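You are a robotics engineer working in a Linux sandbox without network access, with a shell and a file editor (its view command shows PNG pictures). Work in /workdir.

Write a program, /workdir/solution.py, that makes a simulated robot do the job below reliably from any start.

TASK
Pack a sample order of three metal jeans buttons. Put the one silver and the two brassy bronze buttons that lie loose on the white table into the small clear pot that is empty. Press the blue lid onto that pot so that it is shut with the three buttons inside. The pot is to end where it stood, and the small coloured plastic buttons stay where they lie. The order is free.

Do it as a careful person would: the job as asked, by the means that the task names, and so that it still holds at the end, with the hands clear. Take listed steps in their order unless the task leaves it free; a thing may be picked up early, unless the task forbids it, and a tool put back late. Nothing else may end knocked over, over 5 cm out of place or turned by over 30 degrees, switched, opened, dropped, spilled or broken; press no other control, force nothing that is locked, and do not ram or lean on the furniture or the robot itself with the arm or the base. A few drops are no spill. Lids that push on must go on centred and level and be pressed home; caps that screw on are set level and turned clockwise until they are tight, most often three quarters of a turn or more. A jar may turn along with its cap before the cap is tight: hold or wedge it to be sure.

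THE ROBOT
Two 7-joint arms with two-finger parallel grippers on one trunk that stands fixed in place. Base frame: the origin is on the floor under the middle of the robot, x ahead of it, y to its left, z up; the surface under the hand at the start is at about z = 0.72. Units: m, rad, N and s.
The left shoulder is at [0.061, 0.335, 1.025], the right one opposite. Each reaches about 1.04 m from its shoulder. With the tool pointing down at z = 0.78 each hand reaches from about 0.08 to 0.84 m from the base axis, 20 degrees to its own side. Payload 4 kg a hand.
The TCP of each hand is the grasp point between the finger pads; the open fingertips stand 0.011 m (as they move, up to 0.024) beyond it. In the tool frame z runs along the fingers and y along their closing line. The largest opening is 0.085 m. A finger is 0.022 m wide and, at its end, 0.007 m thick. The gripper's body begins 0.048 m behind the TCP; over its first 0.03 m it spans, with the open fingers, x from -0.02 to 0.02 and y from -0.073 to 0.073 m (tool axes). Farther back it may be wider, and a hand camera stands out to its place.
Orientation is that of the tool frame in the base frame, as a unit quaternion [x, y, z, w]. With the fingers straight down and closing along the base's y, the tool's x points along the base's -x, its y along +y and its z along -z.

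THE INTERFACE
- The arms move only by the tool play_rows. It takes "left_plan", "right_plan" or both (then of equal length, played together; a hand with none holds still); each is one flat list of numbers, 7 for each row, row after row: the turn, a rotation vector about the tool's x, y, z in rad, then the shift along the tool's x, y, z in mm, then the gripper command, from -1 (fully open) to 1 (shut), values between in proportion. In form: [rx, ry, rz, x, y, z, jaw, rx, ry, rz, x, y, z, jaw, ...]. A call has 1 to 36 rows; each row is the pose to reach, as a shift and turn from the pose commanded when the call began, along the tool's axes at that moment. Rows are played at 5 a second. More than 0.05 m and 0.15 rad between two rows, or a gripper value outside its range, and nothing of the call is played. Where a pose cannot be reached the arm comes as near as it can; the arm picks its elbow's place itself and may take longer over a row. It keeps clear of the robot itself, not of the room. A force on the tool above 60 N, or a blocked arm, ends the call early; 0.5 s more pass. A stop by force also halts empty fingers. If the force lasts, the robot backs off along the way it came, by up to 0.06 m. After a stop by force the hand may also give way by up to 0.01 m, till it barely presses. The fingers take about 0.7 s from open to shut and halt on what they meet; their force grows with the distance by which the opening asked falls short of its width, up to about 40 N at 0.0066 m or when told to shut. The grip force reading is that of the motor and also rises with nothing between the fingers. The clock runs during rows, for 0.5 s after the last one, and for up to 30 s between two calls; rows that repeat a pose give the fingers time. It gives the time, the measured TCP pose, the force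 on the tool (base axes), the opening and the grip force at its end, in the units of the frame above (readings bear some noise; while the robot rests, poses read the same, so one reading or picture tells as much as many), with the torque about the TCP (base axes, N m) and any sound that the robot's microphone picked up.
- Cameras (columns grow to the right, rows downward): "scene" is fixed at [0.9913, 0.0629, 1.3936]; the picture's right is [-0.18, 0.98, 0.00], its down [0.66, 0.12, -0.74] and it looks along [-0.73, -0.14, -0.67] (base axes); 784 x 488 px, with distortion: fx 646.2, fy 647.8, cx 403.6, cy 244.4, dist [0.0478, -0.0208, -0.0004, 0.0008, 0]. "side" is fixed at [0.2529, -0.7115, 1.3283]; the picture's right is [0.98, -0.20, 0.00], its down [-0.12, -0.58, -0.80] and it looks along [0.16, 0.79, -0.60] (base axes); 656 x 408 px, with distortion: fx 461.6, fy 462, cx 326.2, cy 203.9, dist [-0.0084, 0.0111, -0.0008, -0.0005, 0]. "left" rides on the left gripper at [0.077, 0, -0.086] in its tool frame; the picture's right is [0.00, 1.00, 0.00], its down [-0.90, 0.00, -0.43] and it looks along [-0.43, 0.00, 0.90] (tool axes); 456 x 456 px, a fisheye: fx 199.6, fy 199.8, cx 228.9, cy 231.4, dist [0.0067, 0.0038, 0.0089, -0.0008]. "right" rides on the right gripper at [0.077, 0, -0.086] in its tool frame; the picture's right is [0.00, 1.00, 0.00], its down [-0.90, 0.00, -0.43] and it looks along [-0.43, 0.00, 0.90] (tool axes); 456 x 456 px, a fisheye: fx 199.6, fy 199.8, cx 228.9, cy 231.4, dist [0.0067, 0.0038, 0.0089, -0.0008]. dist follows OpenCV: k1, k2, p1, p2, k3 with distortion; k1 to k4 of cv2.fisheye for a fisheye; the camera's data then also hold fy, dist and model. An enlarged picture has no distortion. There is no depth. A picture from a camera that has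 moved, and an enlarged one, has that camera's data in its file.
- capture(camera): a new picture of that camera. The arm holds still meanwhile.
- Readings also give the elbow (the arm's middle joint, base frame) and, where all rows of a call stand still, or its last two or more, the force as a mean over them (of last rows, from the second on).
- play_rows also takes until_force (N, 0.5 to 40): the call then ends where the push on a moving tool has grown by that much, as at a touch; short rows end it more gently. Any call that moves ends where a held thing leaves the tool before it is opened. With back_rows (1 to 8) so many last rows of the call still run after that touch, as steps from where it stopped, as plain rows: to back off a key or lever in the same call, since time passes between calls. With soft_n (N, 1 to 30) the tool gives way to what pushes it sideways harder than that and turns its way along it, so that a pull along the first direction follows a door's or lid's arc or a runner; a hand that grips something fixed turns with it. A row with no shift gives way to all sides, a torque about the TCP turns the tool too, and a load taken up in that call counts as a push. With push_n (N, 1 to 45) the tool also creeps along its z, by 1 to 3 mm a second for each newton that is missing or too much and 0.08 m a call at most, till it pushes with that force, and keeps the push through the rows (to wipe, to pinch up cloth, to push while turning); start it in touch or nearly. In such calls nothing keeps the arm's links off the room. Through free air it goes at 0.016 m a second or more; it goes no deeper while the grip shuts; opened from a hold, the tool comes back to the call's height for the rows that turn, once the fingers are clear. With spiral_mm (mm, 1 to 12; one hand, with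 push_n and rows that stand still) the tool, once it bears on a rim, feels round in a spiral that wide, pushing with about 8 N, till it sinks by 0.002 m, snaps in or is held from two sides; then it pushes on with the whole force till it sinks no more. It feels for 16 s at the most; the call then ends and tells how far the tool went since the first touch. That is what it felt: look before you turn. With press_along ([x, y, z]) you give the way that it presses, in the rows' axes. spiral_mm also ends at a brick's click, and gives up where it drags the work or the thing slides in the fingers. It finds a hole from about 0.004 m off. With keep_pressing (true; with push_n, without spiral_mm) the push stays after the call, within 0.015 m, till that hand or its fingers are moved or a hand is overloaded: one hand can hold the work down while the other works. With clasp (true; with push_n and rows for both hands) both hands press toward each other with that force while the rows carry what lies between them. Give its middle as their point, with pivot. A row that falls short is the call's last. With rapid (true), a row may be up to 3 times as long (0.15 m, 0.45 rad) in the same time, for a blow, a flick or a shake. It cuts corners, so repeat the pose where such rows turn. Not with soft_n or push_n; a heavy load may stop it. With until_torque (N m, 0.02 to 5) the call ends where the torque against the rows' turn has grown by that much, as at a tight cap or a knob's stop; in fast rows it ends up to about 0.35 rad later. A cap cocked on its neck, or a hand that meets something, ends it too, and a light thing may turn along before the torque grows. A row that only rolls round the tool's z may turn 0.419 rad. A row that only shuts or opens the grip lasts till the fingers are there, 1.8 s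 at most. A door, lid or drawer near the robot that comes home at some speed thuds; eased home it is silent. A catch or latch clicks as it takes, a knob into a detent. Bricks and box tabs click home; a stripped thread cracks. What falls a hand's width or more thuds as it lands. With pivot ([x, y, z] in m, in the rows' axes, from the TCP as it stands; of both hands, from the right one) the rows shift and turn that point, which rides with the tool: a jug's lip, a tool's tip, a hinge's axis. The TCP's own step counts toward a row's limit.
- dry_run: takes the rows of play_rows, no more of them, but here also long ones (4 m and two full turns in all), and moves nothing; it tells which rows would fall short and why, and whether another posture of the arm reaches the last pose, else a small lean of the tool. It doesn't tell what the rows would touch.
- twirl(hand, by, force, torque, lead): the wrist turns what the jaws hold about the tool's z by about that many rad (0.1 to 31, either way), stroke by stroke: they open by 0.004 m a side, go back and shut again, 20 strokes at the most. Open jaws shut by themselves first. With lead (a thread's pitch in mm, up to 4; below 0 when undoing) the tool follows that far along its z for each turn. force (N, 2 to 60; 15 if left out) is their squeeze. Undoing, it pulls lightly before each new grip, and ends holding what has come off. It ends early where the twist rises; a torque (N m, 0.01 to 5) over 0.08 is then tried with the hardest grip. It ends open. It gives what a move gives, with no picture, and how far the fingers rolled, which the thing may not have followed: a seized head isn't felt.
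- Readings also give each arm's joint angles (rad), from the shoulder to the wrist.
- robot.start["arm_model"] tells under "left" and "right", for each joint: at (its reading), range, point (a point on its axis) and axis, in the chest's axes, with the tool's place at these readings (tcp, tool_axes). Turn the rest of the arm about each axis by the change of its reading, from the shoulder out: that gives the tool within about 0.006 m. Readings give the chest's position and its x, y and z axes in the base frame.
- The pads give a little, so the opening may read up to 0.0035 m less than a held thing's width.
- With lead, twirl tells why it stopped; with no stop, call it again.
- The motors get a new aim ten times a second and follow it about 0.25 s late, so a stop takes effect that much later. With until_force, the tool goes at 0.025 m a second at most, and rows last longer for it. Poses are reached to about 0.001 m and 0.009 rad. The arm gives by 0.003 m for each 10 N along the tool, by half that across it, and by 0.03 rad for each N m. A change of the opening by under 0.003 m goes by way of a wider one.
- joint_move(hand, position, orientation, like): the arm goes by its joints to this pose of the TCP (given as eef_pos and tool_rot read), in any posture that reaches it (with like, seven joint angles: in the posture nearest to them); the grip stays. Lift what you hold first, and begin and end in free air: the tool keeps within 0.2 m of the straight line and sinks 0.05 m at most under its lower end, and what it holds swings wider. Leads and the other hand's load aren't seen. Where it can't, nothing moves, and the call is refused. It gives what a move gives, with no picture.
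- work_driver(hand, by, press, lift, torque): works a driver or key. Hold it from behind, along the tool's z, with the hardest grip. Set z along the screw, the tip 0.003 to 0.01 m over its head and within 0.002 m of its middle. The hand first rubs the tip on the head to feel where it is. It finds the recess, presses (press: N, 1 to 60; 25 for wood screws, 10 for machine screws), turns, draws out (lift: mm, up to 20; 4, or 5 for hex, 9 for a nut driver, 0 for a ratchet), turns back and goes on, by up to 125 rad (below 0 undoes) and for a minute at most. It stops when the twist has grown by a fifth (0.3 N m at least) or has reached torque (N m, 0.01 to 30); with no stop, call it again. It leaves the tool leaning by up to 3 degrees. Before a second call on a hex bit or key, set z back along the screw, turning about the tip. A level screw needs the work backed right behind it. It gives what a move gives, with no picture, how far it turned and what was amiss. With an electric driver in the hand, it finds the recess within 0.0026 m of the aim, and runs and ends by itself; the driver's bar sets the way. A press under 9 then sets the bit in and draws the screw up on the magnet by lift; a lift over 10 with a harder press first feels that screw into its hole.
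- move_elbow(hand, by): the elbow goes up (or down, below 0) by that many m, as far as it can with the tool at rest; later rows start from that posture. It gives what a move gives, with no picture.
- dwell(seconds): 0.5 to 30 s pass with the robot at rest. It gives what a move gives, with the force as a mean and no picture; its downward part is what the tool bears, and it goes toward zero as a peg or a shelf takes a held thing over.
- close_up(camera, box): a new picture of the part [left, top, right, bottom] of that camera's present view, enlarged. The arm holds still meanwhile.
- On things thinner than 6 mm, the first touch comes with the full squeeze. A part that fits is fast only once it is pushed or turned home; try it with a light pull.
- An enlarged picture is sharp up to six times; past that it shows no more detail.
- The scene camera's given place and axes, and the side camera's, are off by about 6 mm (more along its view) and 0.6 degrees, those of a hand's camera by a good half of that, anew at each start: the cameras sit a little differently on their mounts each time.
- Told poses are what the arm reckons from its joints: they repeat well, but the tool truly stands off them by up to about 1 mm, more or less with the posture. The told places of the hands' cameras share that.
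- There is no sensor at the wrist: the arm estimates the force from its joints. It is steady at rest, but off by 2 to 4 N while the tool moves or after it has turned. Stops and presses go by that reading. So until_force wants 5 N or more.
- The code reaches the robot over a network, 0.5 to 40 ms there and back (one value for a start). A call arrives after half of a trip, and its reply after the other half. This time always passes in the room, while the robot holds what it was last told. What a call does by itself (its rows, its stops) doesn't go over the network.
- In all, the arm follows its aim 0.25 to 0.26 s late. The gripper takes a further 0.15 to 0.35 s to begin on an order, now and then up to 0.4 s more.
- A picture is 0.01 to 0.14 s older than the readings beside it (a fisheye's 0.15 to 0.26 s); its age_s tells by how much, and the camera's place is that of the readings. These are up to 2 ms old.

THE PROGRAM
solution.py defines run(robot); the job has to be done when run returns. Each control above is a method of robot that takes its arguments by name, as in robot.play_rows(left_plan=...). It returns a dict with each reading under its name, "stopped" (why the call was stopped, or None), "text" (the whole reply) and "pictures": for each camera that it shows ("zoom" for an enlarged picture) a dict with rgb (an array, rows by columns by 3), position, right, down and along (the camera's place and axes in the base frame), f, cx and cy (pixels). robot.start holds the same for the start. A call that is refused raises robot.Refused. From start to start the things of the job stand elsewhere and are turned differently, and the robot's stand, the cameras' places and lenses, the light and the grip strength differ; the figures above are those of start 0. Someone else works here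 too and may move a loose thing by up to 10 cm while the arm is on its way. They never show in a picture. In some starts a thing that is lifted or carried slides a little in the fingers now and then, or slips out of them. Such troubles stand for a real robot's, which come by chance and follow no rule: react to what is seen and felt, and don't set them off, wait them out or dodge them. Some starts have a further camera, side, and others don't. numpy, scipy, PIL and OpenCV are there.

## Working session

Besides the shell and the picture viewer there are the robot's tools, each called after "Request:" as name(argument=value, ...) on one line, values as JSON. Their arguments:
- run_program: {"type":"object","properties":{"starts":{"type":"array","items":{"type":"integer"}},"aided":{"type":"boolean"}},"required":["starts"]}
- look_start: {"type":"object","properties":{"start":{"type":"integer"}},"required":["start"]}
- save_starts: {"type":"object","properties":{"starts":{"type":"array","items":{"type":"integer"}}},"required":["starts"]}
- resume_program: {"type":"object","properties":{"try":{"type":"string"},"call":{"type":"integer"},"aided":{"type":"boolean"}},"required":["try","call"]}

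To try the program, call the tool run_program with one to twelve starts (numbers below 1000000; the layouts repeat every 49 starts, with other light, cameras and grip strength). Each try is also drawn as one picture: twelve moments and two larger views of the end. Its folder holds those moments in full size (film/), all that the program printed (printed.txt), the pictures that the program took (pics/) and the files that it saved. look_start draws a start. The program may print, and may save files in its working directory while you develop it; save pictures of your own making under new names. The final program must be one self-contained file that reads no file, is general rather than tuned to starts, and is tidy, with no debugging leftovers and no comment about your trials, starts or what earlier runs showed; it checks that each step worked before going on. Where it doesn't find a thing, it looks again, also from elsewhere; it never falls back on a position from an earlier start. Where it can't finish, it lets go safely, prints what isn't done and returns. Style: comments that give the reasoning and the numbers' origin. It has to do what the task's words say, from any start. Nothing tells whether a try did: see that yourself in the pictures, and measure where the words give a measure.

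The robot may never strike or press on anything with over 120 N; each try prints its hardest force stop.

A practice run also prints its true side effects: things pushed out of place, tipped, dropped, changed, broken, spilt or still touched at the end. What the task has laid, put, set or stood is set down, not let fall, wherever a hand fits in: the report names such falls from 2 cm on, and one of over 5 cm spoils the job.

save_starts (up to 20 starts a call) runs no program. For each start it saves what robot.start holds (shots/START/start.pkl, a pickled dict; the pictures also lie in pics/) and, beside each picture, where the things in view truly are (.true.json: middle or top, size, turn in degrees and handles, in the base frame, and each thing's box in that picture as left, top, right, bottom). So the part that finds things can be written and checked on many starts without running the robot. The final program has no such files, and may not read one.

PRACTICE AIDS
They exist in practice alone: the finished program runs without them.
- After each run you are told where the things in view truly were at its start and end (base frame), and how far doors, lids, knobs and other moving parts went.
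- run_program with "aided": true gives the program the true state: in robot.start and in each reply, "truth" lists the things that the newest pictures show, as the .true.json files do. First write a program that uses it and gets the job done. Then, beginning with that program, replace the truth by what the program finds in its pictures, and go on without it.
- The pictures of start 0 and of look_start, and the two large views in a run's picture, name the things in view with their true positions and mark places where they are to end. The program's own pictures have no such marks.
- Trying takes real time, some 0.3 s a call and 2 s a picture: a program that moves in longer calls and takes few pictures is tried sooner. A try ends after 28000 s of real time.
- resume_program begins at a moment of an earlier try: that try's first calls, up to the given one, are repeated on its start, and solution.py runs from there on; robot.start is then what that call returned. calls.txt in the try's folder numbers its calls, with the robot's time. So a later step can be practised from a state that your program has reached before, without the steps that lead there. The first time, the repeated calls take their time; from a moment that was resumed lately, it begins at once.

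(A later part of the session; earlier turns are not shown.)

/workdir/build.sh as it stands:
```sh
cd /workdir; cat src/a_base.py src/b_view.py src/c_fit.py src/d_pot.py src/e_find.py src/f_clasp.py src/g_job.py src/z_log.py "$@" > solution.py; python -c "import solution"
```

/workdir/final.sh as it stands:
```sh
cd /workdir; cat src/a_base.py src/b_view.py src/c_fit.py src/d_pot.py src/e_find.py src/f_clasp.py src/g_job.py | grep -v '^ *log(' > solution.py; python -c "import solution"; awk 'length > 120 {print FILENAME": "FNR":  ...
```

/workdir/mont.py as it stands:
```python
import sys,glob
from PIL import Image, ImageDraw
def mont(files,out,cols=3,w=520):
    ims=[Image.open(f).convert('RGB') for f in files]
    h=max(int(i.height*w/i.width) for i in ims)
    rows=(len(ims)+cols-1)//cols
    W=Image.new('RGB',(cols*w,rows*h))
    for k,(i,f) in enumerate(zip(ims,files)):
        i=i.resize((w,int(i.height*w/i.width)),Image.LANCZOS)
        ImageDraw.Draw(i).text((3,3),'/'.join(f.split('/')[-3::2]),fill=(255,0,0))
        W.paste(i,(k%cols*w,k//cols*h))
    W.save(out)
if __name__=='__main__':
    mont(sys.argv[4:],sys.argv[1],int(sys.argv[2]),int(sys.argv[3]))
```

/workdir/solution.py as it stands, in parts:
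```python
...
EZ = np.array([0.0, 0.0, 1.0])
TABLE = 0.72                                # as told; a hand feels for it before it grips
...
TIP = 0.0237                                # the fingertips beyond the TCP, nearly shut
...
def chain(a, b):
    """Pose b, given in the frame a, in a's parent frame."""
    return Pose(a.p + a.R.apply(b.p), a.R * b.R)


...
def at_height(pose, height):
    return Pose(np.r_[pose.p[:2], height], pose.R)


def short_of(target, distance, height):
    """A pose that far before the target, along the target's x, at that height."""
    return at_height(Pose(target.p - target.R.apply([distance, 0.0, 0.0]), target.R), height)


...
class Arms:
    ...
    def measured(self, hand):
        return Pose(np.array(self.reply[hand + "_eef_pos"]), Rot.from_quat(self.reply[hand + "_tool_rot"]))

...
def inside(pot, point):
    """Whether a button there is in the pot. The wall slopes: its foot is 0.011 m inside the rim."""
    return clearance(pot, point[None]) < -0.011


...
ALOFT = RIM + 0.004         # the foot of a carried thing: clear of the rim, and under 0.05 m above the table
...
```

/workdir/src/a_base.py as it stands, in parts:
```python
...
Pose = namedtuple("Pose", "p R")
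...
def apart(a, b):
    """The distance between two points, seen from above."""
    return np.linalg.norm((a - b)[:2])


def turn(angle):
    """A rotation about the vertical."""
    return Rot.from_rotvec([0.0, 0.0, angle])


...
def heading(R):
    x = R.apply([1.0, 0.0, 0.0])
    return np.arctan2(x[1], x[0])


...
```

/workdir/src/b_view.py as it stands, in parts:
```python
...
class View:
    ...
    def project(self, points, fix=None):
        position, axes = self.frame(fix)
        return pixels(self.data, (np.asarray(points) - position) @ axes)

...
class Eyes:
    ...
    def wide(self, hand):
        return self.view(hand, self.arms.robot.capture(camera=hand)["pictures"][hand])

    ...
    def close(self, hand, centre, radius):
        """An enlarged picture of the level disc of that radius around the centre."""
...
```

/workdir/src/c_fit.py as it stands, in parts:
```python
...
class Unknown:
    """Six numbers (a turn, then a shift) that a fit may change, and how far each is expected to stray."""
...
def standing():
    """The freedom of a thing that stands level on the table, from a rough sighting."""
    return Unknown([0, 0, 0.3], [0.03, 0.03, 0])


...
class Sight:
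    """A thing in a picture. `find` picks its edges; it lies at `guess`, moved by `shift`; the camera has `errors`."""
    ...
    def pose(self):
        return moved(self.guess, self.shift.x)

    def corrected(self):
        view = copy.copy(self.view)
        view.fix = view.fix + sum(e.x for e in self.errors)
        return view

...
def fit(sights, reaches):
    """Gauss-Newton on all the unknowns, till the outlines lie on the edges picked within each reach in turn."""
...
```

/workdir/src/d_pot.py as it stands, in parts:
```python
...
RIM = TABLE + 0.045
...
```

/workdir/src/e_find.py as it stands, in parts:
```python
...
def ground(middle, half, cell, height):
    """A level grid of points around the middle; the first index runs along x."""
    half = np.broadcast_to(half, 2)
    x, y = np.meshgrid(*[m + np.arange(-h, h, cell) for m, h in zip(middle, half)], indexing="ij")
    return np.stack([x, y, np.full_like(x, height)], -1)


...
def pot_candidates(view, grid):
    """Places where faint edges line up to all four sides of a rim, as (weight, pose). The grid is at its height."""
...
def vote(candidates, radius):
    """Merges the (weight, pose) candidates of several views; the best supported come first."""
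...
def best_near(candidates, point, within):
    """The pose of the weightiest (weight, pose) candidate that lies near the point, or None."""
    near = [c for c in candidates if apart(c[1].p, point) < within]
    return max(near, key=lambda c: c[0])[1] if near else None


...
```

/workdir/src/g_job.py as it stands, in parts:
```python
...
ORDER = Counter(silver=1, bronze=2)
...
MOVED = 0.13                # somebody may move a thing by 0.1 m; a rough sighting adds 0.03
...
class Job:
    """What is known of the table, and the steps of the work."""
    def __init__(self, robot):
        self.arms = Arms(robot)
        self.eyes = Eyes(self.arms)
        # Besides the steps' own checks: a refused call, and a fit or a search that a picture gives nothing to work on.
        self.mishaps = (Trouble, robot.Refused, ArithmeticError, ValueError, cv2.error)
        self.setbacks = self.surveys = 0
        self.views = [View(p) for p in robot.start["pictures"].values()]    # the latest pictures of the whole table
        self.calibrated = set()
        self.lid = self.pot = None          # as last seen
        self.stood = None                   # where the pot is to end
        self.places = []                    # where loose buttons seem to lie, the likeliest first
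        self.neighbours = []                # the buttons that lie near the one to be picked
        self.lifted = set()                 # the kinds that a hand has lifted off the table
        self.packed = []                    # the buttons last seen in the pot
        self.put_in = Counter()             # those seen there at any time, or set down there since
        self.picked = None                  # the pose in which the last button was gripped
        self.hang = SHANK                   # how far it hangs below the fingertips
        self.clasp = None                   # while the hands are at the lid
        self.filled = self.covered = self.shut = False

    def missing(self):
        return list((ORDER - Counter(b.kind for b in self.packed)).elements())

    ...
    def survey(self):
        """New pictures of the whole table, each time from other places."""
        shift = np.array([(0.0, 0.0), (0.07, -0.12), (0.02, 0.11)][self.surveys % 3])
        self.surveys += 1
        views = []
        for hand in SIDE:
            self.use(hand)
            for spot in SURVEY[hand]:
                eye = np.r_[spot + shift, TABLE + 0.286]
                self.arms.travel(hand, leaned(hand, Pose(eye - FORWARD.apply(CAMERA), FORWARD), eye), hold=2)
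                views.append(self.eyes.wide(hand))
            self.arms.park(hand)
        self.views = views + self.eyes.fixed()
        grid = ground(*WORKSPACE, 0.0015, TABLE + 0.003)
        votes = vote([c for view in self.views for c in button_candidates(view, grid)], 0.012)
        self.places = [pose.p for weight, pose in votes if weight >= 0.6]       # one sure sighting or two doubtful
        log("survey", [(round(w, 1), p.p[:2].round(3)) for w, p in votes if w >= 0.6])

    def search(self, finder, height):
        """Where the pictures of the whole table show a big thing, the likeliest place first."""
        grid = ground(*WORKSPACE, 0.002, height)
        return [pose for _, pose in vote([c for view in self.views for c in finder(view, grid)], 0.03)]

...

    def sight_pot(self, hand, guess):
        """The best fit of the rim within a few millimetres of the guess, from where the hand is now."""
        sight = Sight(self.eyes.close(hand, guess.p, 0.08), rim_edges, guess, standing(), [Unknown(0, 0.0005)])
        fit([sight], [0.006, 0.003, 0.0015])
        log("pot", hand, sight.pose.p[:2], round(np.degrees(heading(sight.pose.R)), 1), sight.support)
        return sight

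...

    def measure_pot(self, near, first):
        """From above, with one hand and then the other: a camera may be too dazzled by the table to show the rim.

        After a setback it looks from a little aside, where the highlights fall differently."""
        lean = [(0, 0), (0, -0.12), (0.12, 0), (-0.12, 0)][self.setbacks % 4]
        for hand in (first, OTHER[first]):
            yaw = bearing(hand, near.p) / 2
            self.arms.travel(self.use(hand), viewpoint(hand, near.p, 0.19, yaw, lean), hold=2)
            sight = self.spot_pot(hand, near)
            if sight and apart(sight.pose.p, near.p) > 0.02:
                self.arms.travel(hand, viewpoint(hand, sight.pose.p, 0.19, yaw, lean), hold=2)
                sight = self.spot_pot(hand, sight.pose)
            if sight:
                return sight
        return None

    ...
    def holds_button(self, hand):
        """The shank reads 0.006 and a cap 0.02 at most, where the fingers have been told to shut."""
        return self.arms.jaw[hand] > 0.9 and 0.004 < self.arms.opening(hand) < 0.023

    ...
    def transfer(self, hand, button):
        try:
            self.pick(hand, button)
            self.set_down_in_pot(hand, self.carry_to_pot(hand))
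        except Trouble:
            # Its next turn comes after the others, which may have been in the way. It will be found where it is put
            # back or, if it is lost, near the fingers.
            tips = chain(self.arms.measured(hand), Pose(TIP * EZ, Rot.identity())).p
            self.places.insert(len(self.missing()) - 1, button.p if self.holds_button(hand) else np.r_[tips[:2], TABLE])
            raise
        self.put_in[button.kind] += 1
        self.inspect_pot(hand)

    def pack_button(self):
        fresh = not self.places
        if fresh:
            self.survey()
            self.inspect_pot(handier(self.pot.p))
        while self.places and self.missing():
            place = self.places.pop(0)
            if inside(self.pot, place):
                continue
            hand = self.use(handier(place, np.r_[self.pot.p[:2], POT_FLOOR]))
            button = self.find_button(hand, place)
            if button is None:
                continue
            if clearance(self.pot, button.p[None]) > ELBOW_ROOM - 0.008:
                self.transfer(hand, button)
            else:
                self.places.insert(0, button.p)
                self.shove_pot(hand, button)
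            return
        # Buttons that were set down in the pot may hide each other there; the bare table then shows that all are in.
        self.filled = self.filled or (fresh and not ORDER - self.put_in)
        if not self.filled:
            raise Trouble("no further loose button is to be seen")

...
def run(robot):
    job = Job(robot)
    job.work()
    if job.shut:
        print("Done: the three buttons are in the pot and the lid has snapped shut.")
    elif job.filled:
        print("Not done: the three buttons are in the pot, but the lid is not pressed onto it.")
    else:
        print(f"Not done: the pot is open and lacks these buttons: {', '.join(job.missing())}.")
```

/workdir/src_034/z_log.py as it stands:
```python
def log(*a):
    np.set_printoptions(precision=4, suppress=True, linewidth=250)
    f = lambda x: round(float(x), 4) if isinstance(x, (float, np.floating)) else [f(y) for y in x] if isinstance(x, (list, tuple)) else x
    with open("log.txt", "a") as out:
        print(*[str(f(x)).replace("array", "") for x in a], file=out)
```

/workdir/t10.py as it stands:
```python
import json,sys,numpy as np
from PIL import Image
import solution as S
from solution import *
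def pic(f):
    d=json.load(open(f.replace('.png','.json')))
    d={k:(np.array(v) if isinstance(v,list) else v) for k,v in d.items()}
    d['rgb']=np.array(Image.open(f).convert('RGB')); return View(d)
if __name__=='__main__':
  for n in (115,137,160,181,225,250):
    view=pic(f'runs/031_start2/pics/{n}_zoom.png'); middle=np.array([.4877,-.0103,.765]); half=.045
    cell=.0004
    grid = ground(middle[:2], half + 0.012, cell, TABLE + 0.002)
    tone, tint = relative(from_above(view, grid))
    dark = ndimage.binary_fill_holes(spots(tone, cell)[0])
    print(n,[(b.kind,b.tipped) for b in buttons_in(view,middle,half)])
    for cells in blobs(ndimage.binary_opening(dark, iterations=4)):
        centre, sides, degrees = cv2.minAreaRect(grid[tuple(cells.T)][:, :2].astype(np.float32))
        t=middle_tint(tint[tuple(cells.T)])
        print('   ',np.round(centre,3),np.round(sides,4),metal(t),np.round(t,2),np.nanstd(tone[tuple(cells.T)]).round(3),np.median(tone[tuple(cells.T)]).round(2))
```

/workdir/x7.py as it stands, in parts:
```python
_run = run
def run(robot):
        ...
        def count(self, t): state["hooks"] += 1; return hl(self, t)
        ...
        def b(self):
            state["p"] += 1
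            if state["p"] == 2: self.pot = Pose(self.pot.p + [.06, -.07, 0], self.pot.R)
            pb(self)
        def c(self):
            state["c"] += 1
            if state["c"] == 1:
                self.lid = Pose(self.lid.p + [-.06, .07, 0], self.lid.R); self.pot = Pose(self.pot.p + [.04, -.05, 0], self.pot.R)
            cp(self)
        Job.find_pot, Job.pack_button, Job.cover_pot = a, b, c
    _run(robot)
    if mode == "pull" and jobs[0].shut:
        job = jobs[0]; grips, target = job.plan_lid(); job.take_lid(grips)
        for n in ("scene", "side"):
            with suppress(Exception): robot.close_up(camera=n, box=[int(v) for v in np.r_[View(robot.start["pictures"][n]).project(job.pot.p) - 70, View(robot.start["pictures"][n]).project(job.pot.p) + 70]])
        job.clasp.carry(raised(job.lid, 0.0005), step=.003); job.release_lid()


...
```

```bash
cd /workdir; for d in runs/036_*; do echo "== $d"; grep -E "hooked|press|after|SETBACK|Trace|calibrate|slid|unreach" $d/log.txt | cut -c1-60 | tr '\n' '|'; echo; grep -E "^survey" $d/log.txt | cut -c1-170;  grep -E "^pot" $d/log.txt | awk '{printf "%s ", $NF}'; echo; done; cat runs/036_start576633/log.txt | cut -c1-150
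```

```text
== runs/036_start182738
calibrate left 0.9891 [0.5199 0.1502 0.72  ]|calibrate right 1.0 [0.5195 0.1496 0.72  ]|slid 180.3604 0.09 [0.4298 0.1496 0.72  ]|hooked True [0.5215 0.0108 0.761 ]|press [ 0.0015 -0.0013 -0.0011] ['snap']|after -0.0009|
survey [[6.0, ([0.365, 0.019])], [6.0, ([ 0.37 , -0.024])], [4.8, ([ 0.279, -0.242])], [1.2, ([0.642, 0.106])], [1.0, ([ 0.423, -0.111])]]
1.0 1.0 1.0 0.9024 1.0 1.0 1.0 
== runs/036_start252806
calibrate left 0.9891 [0.5203 0.1005 0.72  ]|calibrate right 0.9457 [0.5204 0.1    0.72  ]|SETBACK stopped in row 16 (right hand): the held thing left |hooked True [ 0.6446 -0.1306  0.7615]|press [ 0.0021  0.0009 -0.001 ] ['snap']|after -0.0012|
survey [[5.0, ([ 0.341, -0.029])], [5.0, ([ 0.32 , -0.226])], [3.3, ([ 0.441, -0.495])], [1.4, ([0.211, 0.17 ])], [1.0, ([ 0.431, -0.385])], [1.0, ([ 0.312, -0.244])], [1
0.9939 1.0 0.9207 1.0 0.9085 1.0 0.9817 1.0 
== runs/036_start396878
calibrate left 1.0 [0.52   0.1502 0.72  ]|calibrate right 1.0 [0.5204 0.1501 0.72  ]|hooked True [ 0.5589 -0.2742  0.7611]|press [ 0.0016 -0.0004 -0.0012] ['snap']|after -0.0011|
survey [[7.0, ([ 0.401, -0.255])], [7.0, ([ 0.424, -0.146])], [6.1, ([ 0.277, -0.065])], [1.6, ([0.642, 0.109])], [1.0, ([ 0.423, -0.08 ])], [1.0, ([ 0.938, -0.339])], [0
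1.0 1.0 1.0 1.0 1.0 1.0 1.0 
== runs/036_start400829
calibrate left 1.0 [0.5699 0.2004 0.72  ]|calibrate right 1.0 [0.5698 0.2007 0.72  ]|hooked True [ 0.5906 -0.2577  0.7616]|press [ 0.0007 -0.0004 -0.0012] ['snap']|after -0.0009|
survey [[5.0, ([ 0.341, -0.087])], [3.3, ([ 0.378, -0.132])], [3.0, ([ 0.26 , -0.061])], [2.0, ([ 0.388, -0.143])], [1.0, ([ 0.277, -0.068])], [1.0, ([ 0.35 , -0.098])], 
0.7195 1.0 0.9573 1.0 0.9878 1.0 1.0 1.0 
== runs/036_start411110
calibrate left 0.9946 [0.5699 0.2    0.72  ]|calibrate right 1.0 [0.5699 0.2008 0.72  ]|hooked True [ 0.5801 -0.0603  0.7618]|press [ 0.0011  0.0012 -0.0006] ['snap']|after -0.0004|
survey [[6.0, ([0.383, 0.064])], [6.0, ([ 0.419, -0.319])], [6.0, ([0.458, 0.112])], [1.0, ([ 0.42 , -0.115])], [0.8, ([0.703, 0.232])], [0.8, ([0.733, 0.16 ])], [0.6, ([
1.0 0.9878 1.0 0.9878 1.0 0.9573 0.9939 
== runs/036_start47535
calibrate left 0.9946 [0.5207 0.1504 0.72  ]|calibrate right 1.0 [0.5207 0.1498 0.72  ]|hooked True [ 0.6547 -0.1254  0.7619]|press [ 0.0022  0.0009 -0.0012] ['snap']|after -0.0013|
survey [[5.0, ([ 0.453, -0.116])], [5.0, ([ 0.341, -0.191])], [4.0, ([0.389, 0.043])], [2.0, ([ 0.419, -0.129])], [1.2, ([0.643, 0.108])], [1.0, ([ 0.423, -0.385])], [1.0
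0.9939 1.0 0.9756 0.9939 0.9939 1.0 0.9695 
== runs/036_start576633
calibrate left 1.0 [0.5198 0.15   0.72  ]|calibrate right 1.0 [0.521  0.1502 0.72  ]|SETBACK stopped in row 13 (right hand): the held thing left |hooked True [ 0.566  -0.122   0.7612]|press [ 0.0009  0.0002 -0.0009] ['snap']|after -0.0006|
survey [[7.0, ([ 0.406, -0.245])], [6.0, ([0.443, 0.015])], [6.0, ([ 0.339, -0.116])], [1.0, ([ 0.428, -0.386])], [1.0, ([ 0.789, -0.009])], [1.0, ([ 0.788, -0.031])], [0
1.0 0.9817 1.0 0.9695 0.9634 0.9756 1.0 0.9817 0.9939 
== runs/036_start597918
calibrate left 0.9891 [0.5199 0.1501 0.72  ]|calibrate right 1.0 [0.5198 0.1503 0.72  ]|hooked True [ 0.6256 -0.2972  0.7618]|press [ 0.0031 -0.0005 -0.001 ] ['snap']|after -0.0009|
survey [[5.1, ([ 0.436, -0.257])], [5.0, ([ 0.301, -0.052])], [3.3, ([ 0.336, -0.086])], [1.0, ([0.426, 0.186])], [1.0, ([ 0.426, -0.386])], [1.0, ([ 0.335, -0.1  ])], [1
1.0 0.9695 1.0 1.0 1.0 1.0 1.0 
== runs/036_start748579
calibrate left 0.9946 [0.5204 0.0998 0.72  ]|calibrate right 0.9837 [0.5201 0.1006 0.72  ]|SETBACK stopped in row 7 (right hand): the held thing left t|hooked True [ 0.5721 -0.1087  0.7616]|press [ 0.0009  0.0002 -0.0007] ['snap']|after -0.0005|
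survey [[6.0, ([ 0.411, -0.013])], [6.0, ([ 0.312, -0.354])], [6.0, ([ 0.323, -0.142])], [1.0, ([ 0.44 , -0.073])], [1.0, ([0.682, 0.06 ])], [0.8, ([0.365, 0.324])], [0.8
1.0 0.9207 1.0 0.8841 1.0 0.8841 1.0 
== runs/036_start754134
calibrate left 1.0 [0.5196 0.0994 0.72  ]|calibrate right 0.9565 [0.5204 0.0995 0.72  ]|hooked True [ 0.6258 -0.3182  0.7618]|press [ 0.0016 -0.0003 -0.0009] ['snap']|after -0.0007|
survey [[6.0, ([0.378, 0.049])], [5.0, ([ 0.308, -0.076])], [5.0, ([ 0.433, -0.327])], [1.0, ([ 0.432, -0.118])], [1.0, ([ 0.931, -0.373])], [0.8, ([0.664, 0.076])]]
0.439 0.3902 0.4268 1.0 1.0 1.0 1.0 1.0 1.0 1.0 
== runs/036_start84243
calibrate left 1.0 [0.5202 0.1495 0.72  ]|calibrate right 1.0 [0.5207 0.1492 0.72  ]|hooked True [ 0.5766 -0.193   0.7615]|press [ 0.0013  0.0002 -0.0018] ['snap']|after -0.0015|
survey [[6.0, ([ 0.359, -0.017])], [6.0, ([ 0.388, -0.239])], [5.1, ([ 0.453, -0.407])], [1.0, ([ 0.385, -0.251])], [0.8, ([0.656, 0.109])]]
1.0 1.0 1.0 1.0 1.0 1.0 1.0 
== runs/036_start852015
calibrate left 0.9946 [0.5201 0.1501 0.72  ]|calibrate right 0.9511 [0.5204 0.15   0.72  ]|SETBACK stopped in row 4 (left hand): the held thing left th|slid 179.9685 0.06 [0.46 0.15 0.72]|hooked True [ 0.5465 -0.0254  0.7613]|press [ 0.0019  0.0014 -0.0011] ['snap']|after -0.001|
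survey [[5.0, ([0.301, 0.043])], [5.0, ([0.364, 0.058])], [4.0, ([ 0.303, -0.419])], [1.0, ([0.683, 0.109])], [1.0, ([ 0.434, -0.38 ])], [1.0, ([ 0.71 , -0.337])]]
0.8171 1.0 1.0 1.0 0.9756 1.0 0.939 1.0 
calibrate left 1.0 [0.5198 0.15   0.72  ]
calibrate right 1.0 [0.521  0.1502 0.72  ]
survey [[7.0, ([ 0.406, -0.245])], [6.0, ([0.443, 0.015])], [6.0, ([ 0.339, -0.116])], [1.0, ([ 0.428, -0.386])], [1.0, ([ 0.789, -0.009])], [1.0, ([ 
pot right [ 0.5474 -0.1331] 40.6 1.0
button right [ 0.4062 -0.245 ] [[([ 0.4056, -0.2472]), 'bronze', False]]
lifted 0.0006 0.0068
pot right [ 0.5472 -0.1317] 40.4 0.9817
down [ 0.0002 -0.0007  0.0005] 0.0068
pot right [ 0.5473 -0.133 ] 40.6 1.0
packed [['bronze', False]]
button right [0.4433 0.0148] [[([0.4431, 0.0142]), 'bronze', False]]
lifted 0.0008 0.006
SETBACK stopped in row 13 (right hand): the held thing left the tool; the commanded pose is now the measured one
pot right [ 0.5475 -0.1332] 40.5 0.9695
packed [['bronze', False]]
button right [ 0.3392 -0.116 ] [[([ 0.339 , -0.1186]), 'silver', False]]
lifted 0.0006 0.006
pot right [ 0.5474 -0.1319] 40.5 0.9634
down [ 0.0001 -0.      0.0004] 0.006
pot right [ 0.5473 -0.133 ] 40.5 0.9756
packed [['bronze', False], ['silver', False]]
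button right [ 0.4867 -0.1687] [[([ 0.5065, -0.1865]), 'bronze', False]]
pot right [ 0.5546 -0.1244] 44.1 1.0
packed [['bronze', False], ['silver', False]]
button right [ 0.5065 -0.1865] [[([ 0.5067, -0.1867]), 'bronze', False]]
lifted 0.0006 0.0088
pot right [ 0.5548 -0.1234] 44.2 0.9817
down [ 0.0005 -0.0001  0.0037] 0.0088
pot right [ 0.5582 -0.1211] 44.4 0.9939
packed [['bronze', False], ['bronze', False], ['silver', False]]
room [0.5195 0.15   0.72  ] 0.2434 0.062
lid [ 0.7 -0.2  0.6] [0.  0.2 0.2] [0.83 0.83]
lid [ 1.2 -0.4  0.1] [ 0.6  0.  -0.4] [0.72 0.71]
lid [-0.6 -0.3  0.1] [-2.3  0.4  1.4] [0.98 0.96 0.72 0.7 ]
lid [-0.3 -0.1  0. ] [ 0.5  0.1 -0.7] [0.98 0.96 0.43 0.43 0.72 0.71]
lid [-0.5 -0.3 -0.6] [-0.5  1.5  0.3] [0.72 0.71]
hooked True [ 0.566  -0.122   0.7612]
loose lid [ 0.5471 -0.1325  0.7599] [  0.0346   0.3233 -45.7005] [1.0, 1.0, 1.0]
press [ 0.0009  0.0002 -0.0009] ['snap']
after -0.0006
```

```bash
cd /workdir && head -9 runs/036_start754134/log.txt | cut -c1-150; ls runs/036_start754134/pics | grep png | sed -n 20,40p | tr '\n' ' '
```

```text
calibrate left 1.0 [0.5196 0.0994 0.72  ]
calibrate right 0.9565 [0.5204 0.0995 0.72  ]
survey [[6.0, ([0.378, 0.049])], [5.0, ([ 0.308, -0.076])], [5.0, ([ 0.433, -0.327])], [1.0, ([ 0.432, -0.118])], [1.0, ([ 0.931, -0.373])], [0.8, ([0
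pot right [ 0.6202 -0.3049] -34.6 0.439
pot right [ 0.6606 -0.3295] -29.9 0.3902
pot left [ 0.6232 -0.3063] -25.5 0.4268
pot left [ 0.6235 -0.3098] -29.2 1.0
button right [0.378  0.0494] [[([0.377 , 0.0496]), 'bronze', False]]
lifted 0.0009 0.006
061_zoom.png 067_left.png 071_left.png 076_right.png 079_right.png 083_right.png 085_scene.png 086_side.png 090_zoom.png 091_right.png 092_zoom.png 098_zoom.png 099_left.png 100_zoom.png 107_zoom.png 109_zoom.png 118_zoom.png 126_zoom.png 129_zoom.png 131_zoom.png 139_zoom.png 
```

```bash
cd /workdir && P=runs/036_start754134/pics; python mont.py v/a.png 4 400 $P/090_zoom.png $P/091_right.png $P/092_zoom.png $P/098_zoom.png $P/099_left.png $P/100_zoom.png $P/085_scene.png $P/086_side.png
```

```text
(no output)
```

View /workdir/v/a.png

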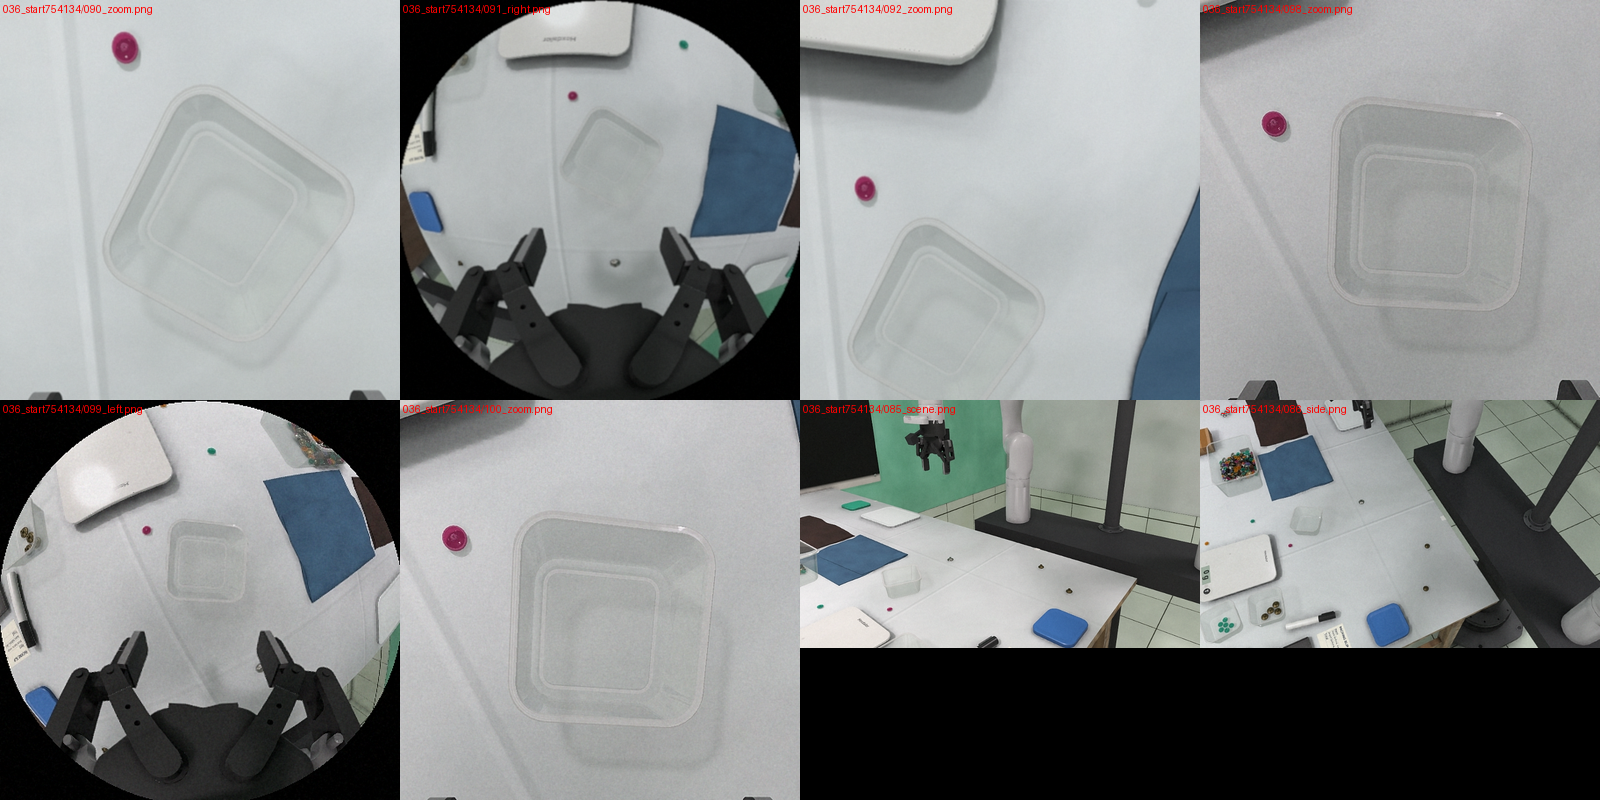

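```bash
cd /workdir && cat > t17.py <<'EOF'
import glob,re,sys,time
from t10 import *
from multiprocessing import Pool
def fit_rim(view,guess,cam=.0005):
    s=Sight(view,rim_edges,guess,standing(),[Unknown(0,cam)]); fit([s],[.006,.003,.0015]); return s
def one(run):
    rng=np.random.default_rng(1); out=[]
    L=[l for l in open(run+'/log.txt') if l.startswith('pot') and float(l.split()[-1])>.9][0]
    x,y,yaw,_=[float(v) for v in re.findall(r'-?\d+\.?\d*',L)]
    g=Pose(np.array([x,y,RIM]),turn(np.radians(yaw))); n=0
    for f in sorted(glob.glob(run+'/pics/*_zoom.png'))[14:]:
        v=pic(f); uv=v.project(g.p); h,w=v.rgb.shape[:2]
        if abs(uv[0]-w/2)>.15*w or abs(uv[1]-h/2)>.2*h: continue
        s=fit_rim(v,g,.004)
        if s.support<.85: continue
        v=s.corrected(); T=s.pose; n+=1
        if n>5: break
        for k in range(3):
            a=rng.uniform(0,7); near=Pose(T.p+rng.uniform(.007,.02)*np.array([np.cos(a),np.sin(a),0]),T.R*turn(rng.normal(0,.08)))
            s0=fit_rim(v,near); r=[apart(s0.pose.p,T.p)<.0015,s0.support]
            for cell in (.001,.0015):
                t=time.time(); best=s0
                for _,guess in vote(pot_candidates(v,ground(near.p[:2],.09,cell,RIM)),.005)[:3]:
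                    best=max(best,fit_rim(v,guess),key=lambda s:s.support)
                r+=[apart(best.pose.p,T.p)<.0015,best.support,time.time()-t]
            out.append(r)
    return out
if __name__=='__main__':
    R=np.array(sum(Pool(4).map(one,sorted(glob.glob('runs/03[56]_*'))),[]),float)
    print(len(R),R.mean(0).round(3)); print('wrong supports, plain',np.sort(R[R[:,0]==0,1])[-8:].round(2))
    for c in (2,5): print('wrong',np.sort(R[R[:,c]==0,c+1]).round(2),'right min',np.sort(R[R[:,c]==1,c+1])[:5].round(2))
EOF
nproc; OMP_NUM_THREADS=1 timeout 570 python t17.py
```

```text
2
360 [0.025 0.585 0.975 0.98  0.418 0.978 0.98  0.285]
wrong supports, plain [0.84 0.85 0.85 0.85 0.85 0.85 0.86 0.9 ]
wrong [0.66 0.66 0.67 0.68 0.68 0.68 0.69 0.72 0.73] right min [0.88 0.88 0.88 0.91 0.91]
wrong [0.52 0.6  0.62 0.66 0.67 0.7  0.73 0.73] right min [0.88 0.88 0.88 0.91 0.91]
```

```bash
cd /workdir && python - <<'EOF'
s=open('t17.py').read()
s=s.replace("for cell in (.001,.0015):","for cell,top in ((.0015,3),(.0015,7)):").replace("[:3]:\n                    best","[:top]:\n                    best")
s=s.replace("            out.append(r)","            out.append(r)\n            if not r[5]: print(f,r[5:],[round(apart(p.p,T.p),4) for _,p in vote(pot_candidates(v,ground(near.p[:2],.09,cell,RIM)),.005)],s.support,flush=True)")
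s=s.replace("Pool(4)","Pool(2)")
open('t17.py','w').write(s)
EOF
OMP_NUM_THREADS=1 timeout 570 python t17.py; cat runs/0[23]*/log.txt | grep "^pot " | awk '{print $NF}' | sort -n | awk '$1<0.9' | tr '\n' ' '
```

```text
runs/035_start18/pics/090_zoom.png [np.False_, np.float64(0.6158536585365854), 0.1077873706817627] [np.float64(0.0055)] 0.8719512195121951
runs/035_start18/pics/090_zoom.png [np.False_, np.float64(0.524390243902439), 0.09612846374511719] [np.float64(0.0059)] 0.8719512195121951
runs/035_start18/pics/090_zoom.png [np.False_, np.float64(0.5975609756097561), 0.11118245124816895] [np.float64(0.006)] 0.8719512195121951
runs/035_start18/pics/180_zoom.png [np.False_, np.float64(0.725609756097561), 0.12412476539611816] [np.float64(0.0013), np.float64(0.0325)] 0.9390243902439024
runs/035_start18/pics/180_zoom.png [np.False_, np.float64(0.725609756097561), 0.11695241928100586] [np.float64(0.0006), np.float64(0.0316)] 0.9390243902439024
runs/035_start18/pics/180_zoom.png [np.False_, np.float64(0.6951219512195121), 0.11298537254333496] [np.float64(0.0006)] 0.9390243902439024
runs/036_start47535/pics/112_zoom.png [np.False_, np.float64(0.6585365853658537), 0.11448192596435547] [np.float64(0.0024), np.float64(0.0145), np.float64(0.0202)] 0.9878048780487805
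runs/036_start47535/pics/132_zoom.png [np.False_, np.float64(0.6707317073170732), 0.10245323181152344] [np.float64(0.0022)] 0.9878048780487805
360 [0.025 0.585 0.978 0.98  0.128 0.978 0.98  0.135]
wrong supports, plain [0.84 0.85 0.85 0.85 0.85 0.85 0.86 0.9 ]
wrong [0.52 0.6  0.62 0.66 0.67 0.7  0.73 0.73] right min [0.88 0.88 0.88 0.91 0.91]
wrong [0.52 0.6  0.62 0.66 0.67 0.7  0.73 0.73] right min [0.88 0.88 0.88 0.91 0.91]
0.1098 0.3293 0.3293 0.3415 0.3476 0.3902 0.4024 0.4268 0.4268 0.4268 0.4329 0.439 0.4573 0.4939 0.6037 0.628 0.6341 0.6524 0.6768 0.6768 0.6829 0.7073 0.7195 0.7988 0.8171 0.8293 0.8659 0.872 0.8841 0.8841 0.8841 0.8841 0.8902 
```

```bash
cd /workdir && python - <<'EOF'
s=open('t17.py').read()
s=s.replace("def fit_rim(view,guess,cam=.0005):","def fit_rim(view,guess,cam=.0005,reach=(.006,.003,.0015)):").replace("fit([s],[.006,.003,.0015])","fit([s],reach)")
s=s.replace("for cell,top in ((.0015,3),(.0015,7)):","for cell,top in ((.0015,3),(.001,3)):").replace("best=max(best,fit_rim(v,guess),","best=max(best,fit_rim(v,guess,reach=(.003,.002,.0015)),")
open('t17.py','w').write(s)
EOF
OMP_NUM_THREADS=1 timeout 570 python t17.py | cut -c1-250
```

```text
runs/035_start18/pics/090_zoom.png [np.False_, np.float64(0.6158536585365854), 0.16424846649169922] [np.float64(0.0014)] 0.8719512195121951
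runs/035_start18/pics/090_zoom.png [np.False_, np.float64(0.524390243902439), 0.1624295711517334] [np.float64(0.0022)] 0.8719512195121951
runs/035_start18/pics/090_zoom.png [np.False_, np.float64(0.5182926829268293), 0.17121672630310059] [np.float64(0.0018)] 0.8719512195121951
runs/035_start19/pics/113_zoom.png [np.False_, np.float64(0.8475609756097561), 0.17293715476989746] [np.float64(0.002), np.float64(0.0241)] 1.0
runs/036_start47535/pics/090_zoom.png [np.False_, np.float64(0.7134146341463414), 0.20130586624145508] [np.float64(0.0023), np.float64(0.033), np.float64(0.0226)] 0.9939024390243902
runs/036_start47535/pics/132_zoom.png [np.False_, np.float64(0.6890243902439024), 0.18251490592956543] [np.float64(0.0022)] 0.9878048780487805
360 [0.025 0.585 0.964 0.974 0.129 0.983 0.982 0.192]
wrong supports, plain [0.84 0.85 0.85 0.85 0.85 0.85 0.86 0.9 ]
wrong [0.52 0.55 0.56 0.57 0.59 0.62 0.65 0.66 0.69 0.7  0.71 0.74 0.8 ] right min [0.85 0.88 0.88 0.89 0.9 ]
wrong [0.52 0.52 0.62 0.69 0.71 0.85] right min [0.88 0.88 0.9  0.9  0.9 ]
```

```bash
cd /workdir && python - <<'EOF'
p='src/g_job.py'; s=open(p).read()
a=s.index("    def sight_pot(self"); b=s.index("    def measure_pot(self")
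s=s[:a]+'''    def sight_pot(self, hand, near):
        """The best fit of the rim within some 0.02 m of that pose, from where the hand is now.

        A fit reaches 6 mm; from farther off it may settle on the pot's foot or its shadow. So several are compared."""
        view = self.eyes.close(hand, near.p, 0.08)
        found = vote(pot_candidates(view, ground(near.p[:2], 0.09, 0.0015, RIM)), 0.005)
        guesses = [near, *(pose for _, pose in found[:3])]
        sights = [Sight(view, rim_edges, guess, standing(), [Unknown(0, 0.0005)]) for guess in guesses]
        for sight in sights:
            fit([sight], [0.006, 0.003, 0.0015])
        log("pot", hand, [(s.pose.p[:2], round(np.degrees(heading(s.pose.R)), 1), s.support) for s in sights], max(s.support for s in sights))
        return max(sights, key=lambda s: s.support)

    def spot_pot(self, hand, near):
        """The rim from where the hand is now: about its last pose, else wherever a wide picture shows it nearby."""
        sight = self.sight_pot(hand, near)
        if sight.support < 0.85:
            found = pot_candidates(self.eyes.wide(hand), ground(near.p[:2], MOVED + 0.07, 0.0015, RIM))
            guess = best_near(found, near.p, MOVED)
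            if guess:
                sight = max(sight, self.sight_pot(hand, guess), key=lambda s: s.support)
        return sight if sight.support > 0.75 else None          # more than three of its four sides

'''+s[b:]
open(p,'w').write(s)
EOF
sh final.sh | grep -v "unused local"; sh build.sh; sed -i 's/with suppress(Exception): robot/robot/' x7.py; grep -n "def deliver\|Job.deliver\|short_of(Pose(c.lid" x7.py
```

```text
undefined h top
undefined s top
unused run
dups []
attrs missing set()
28:                c.carry(short_of(Pose(c.lid.p, c.lid.R), 0.0, ALOFT))
36:        dl = Job.deliver
47:        Job.deliver = wall
```

```bash
cd /workdir && python - <<'EOF'
p='src/g_job.py'; s=open(p).read()
def rep(old,new):
    global s
    assert s.count(old)==1,old
    s=s.replace(old,new)
rep('''        self.places = [pose.p for weight, pose in votes if weight >= 0.6]       # one sure sighting or two doubtful
''','''        # A loose button shows in most views. Print and creases show in one or two, and are left for a later search.
        least = 2.5 if self.surveys == 1 else 0.6
        self.places = [pose.p for weight, pose in votes
                       if weight >= least and not (self.pot and inside(self.pot, pose.p))]
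''')
rep('''            # Its next turn comes after the others, which may have been in the way. It will be found where it is put
            # back or, if it is lost, near the fingers.
            tips = chain(self.arms.measured(hand), Pose(TIP * EZ, Rot.identity())).p
            self.places.insert(len(self.missing()) - 1, button.p if self.holds_button(hand) else np.r_[tips[:2], TABLE])
            raise
''','''            # It will be found where it is put back or, if it is lost, about under the fingers.
            tips = chain(self.arms.measured(hand), Pose(TIP * EZ, Rot.identity())).p
            place = button.p if self.holds_button(hand) else np.r_[tips[:2], TABLE]
            self.places.insert(len(self.missing()) - 1, place)  # after the others, which may have been in the way
            if inside(self.pot, place):
                self.put_in[button.kind] += 1
            raise
''')
rep('''            if inside(self.pot, place):
                continue
''','')
rep("self.put_in = Counter()             # those seen there at any time, or set down there since","self.put_in = Counter()             # those seen there at any time, or let go of there since")
rep("# Buttons that were set down in the pot may hide each other there; the bare table then shows that all are in.","# Buttons may hide each other in the pot; the bare table then shows that all are in.")
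rep('''        print("Done: the three buttons are in the pot and the lid has snapped shut.")
''','''        print("Done: the three buttons are in the pot, the lid has snapped shut, "
              f"and the pot is {apart(job.lid.p, job.stood) * 1000:.0f} mm from where it stood.")
''')
open(p,'w').write(s)

p='x7.py'; s=open(p).read()
rep("dl = Job.deliver","dl = Job.carry_to_pot"); rep("Job.deliver = wall","Job.carry_to_pot = wall")
rep("short_of(Pose(c.lid.p, c.lid.R), 0.0, ALOFT)","at_height(c.lid, ALOFT)")
rep("    _run(robot)\n",'''    if mode in ("hidden", "hiddensilver", "lost"):
        bi = buttons_in; kind = "bronze" if mode == "hidden" else "silver"
        def blind(view, middle, half):
            B = bi(view, middle, half); pot = jobs[0].pot
            if mode == "lost": return [b for b in B if b.kind != "silver" or apart(b.p, state["silver"]) > .02]
            same = [b for b in B if b.kind == kind and inside(pot, b.p)]
            return [b for b in B if not (len(same) == ORDER[kind] and b is same[0])]
        globals()["buttons_in"] = blind
        if mode == "lost":
            globals()["SETBACKS"] = 3; state["silver"] = np.array([0.361, -0.424, 0.72])
    _run(robot)
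''')
a=s.index("MODES =")
s=s[:a]+'MODES = {12: "wall", 1: "moved", 13: "hookfail", 6: "drop_10_5", 20: "drop_40_0", 29: "drop_75_0", 576633: "hidden", 22: "hidden", 19: "hiddensilver", 18: "lost"}\n'
open(p,'w').write(s)
EOF
sh final.sh | grep -v "unused local"; sh build.sh x7.py; tail -22 solution.py
```

```text
undefined h top
undefined s top
unused run
dups []
attrs missing set()
                self.lid = Pose(self.lid.p + [-.06, .07, 0], self.lid.R); self.pot = Pose(self.pot.p + [.04, -.05, 0], self.pot.R)
            cp(self)
        Job.find_pot, Job.pack_button, Job.cover_pot = a, b, c
    if mode in ("hidden", "hiddensilver", "lost"):
        bi = buttons_in; kind = "bronze" if mode == "hidden" else "silver"
        def blind(view, middle, half):
            B = bi(view, middle, half); pot = jobs[0].pot
            if mode == "lost": return [b for b in B if b.kind != "silver" or apart(b.p, state["silver"]) > .02]
            same = [b for b in B if b.kind == kind and inside(pot, b.p)]
            return [b for b in B if not (len(same) == ORDER[kind] and b is same[0])]
        globals()["buttons_in"] = blind
        if mode == "lost":
            globals()["SETBACKS"] = 3; state["silver"] = np.array([0.361, -0.424, 0.72])
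    _run(robot)
    if mode == "pull" and jobs[0].shut:
        job = jobs[0]; grips, target = job.plan_lid(); job.take_lid(grips)
        for n in ("scene", "side"):
            robot.close_up(camera=n, box=[int(v) for v in np.r_[View(robot.start["pictures"][n]).project(job.pot.p) - 70, View(robot.start["pictures"][n]).project(job.pot.p) + 70]])
        job.clasp.carry(raised(job.lid, 0.0005), step=.003); job.release_lid()


MODES = {12: "wall", 1: "moved", 13: "hookfail", 6: "drop_10_5", 20: "drop_40_0", 29: "drop_75_0", 576633: "hidden", 22: "hidden", 19: "hiddensilver", 18: "lost"}
```

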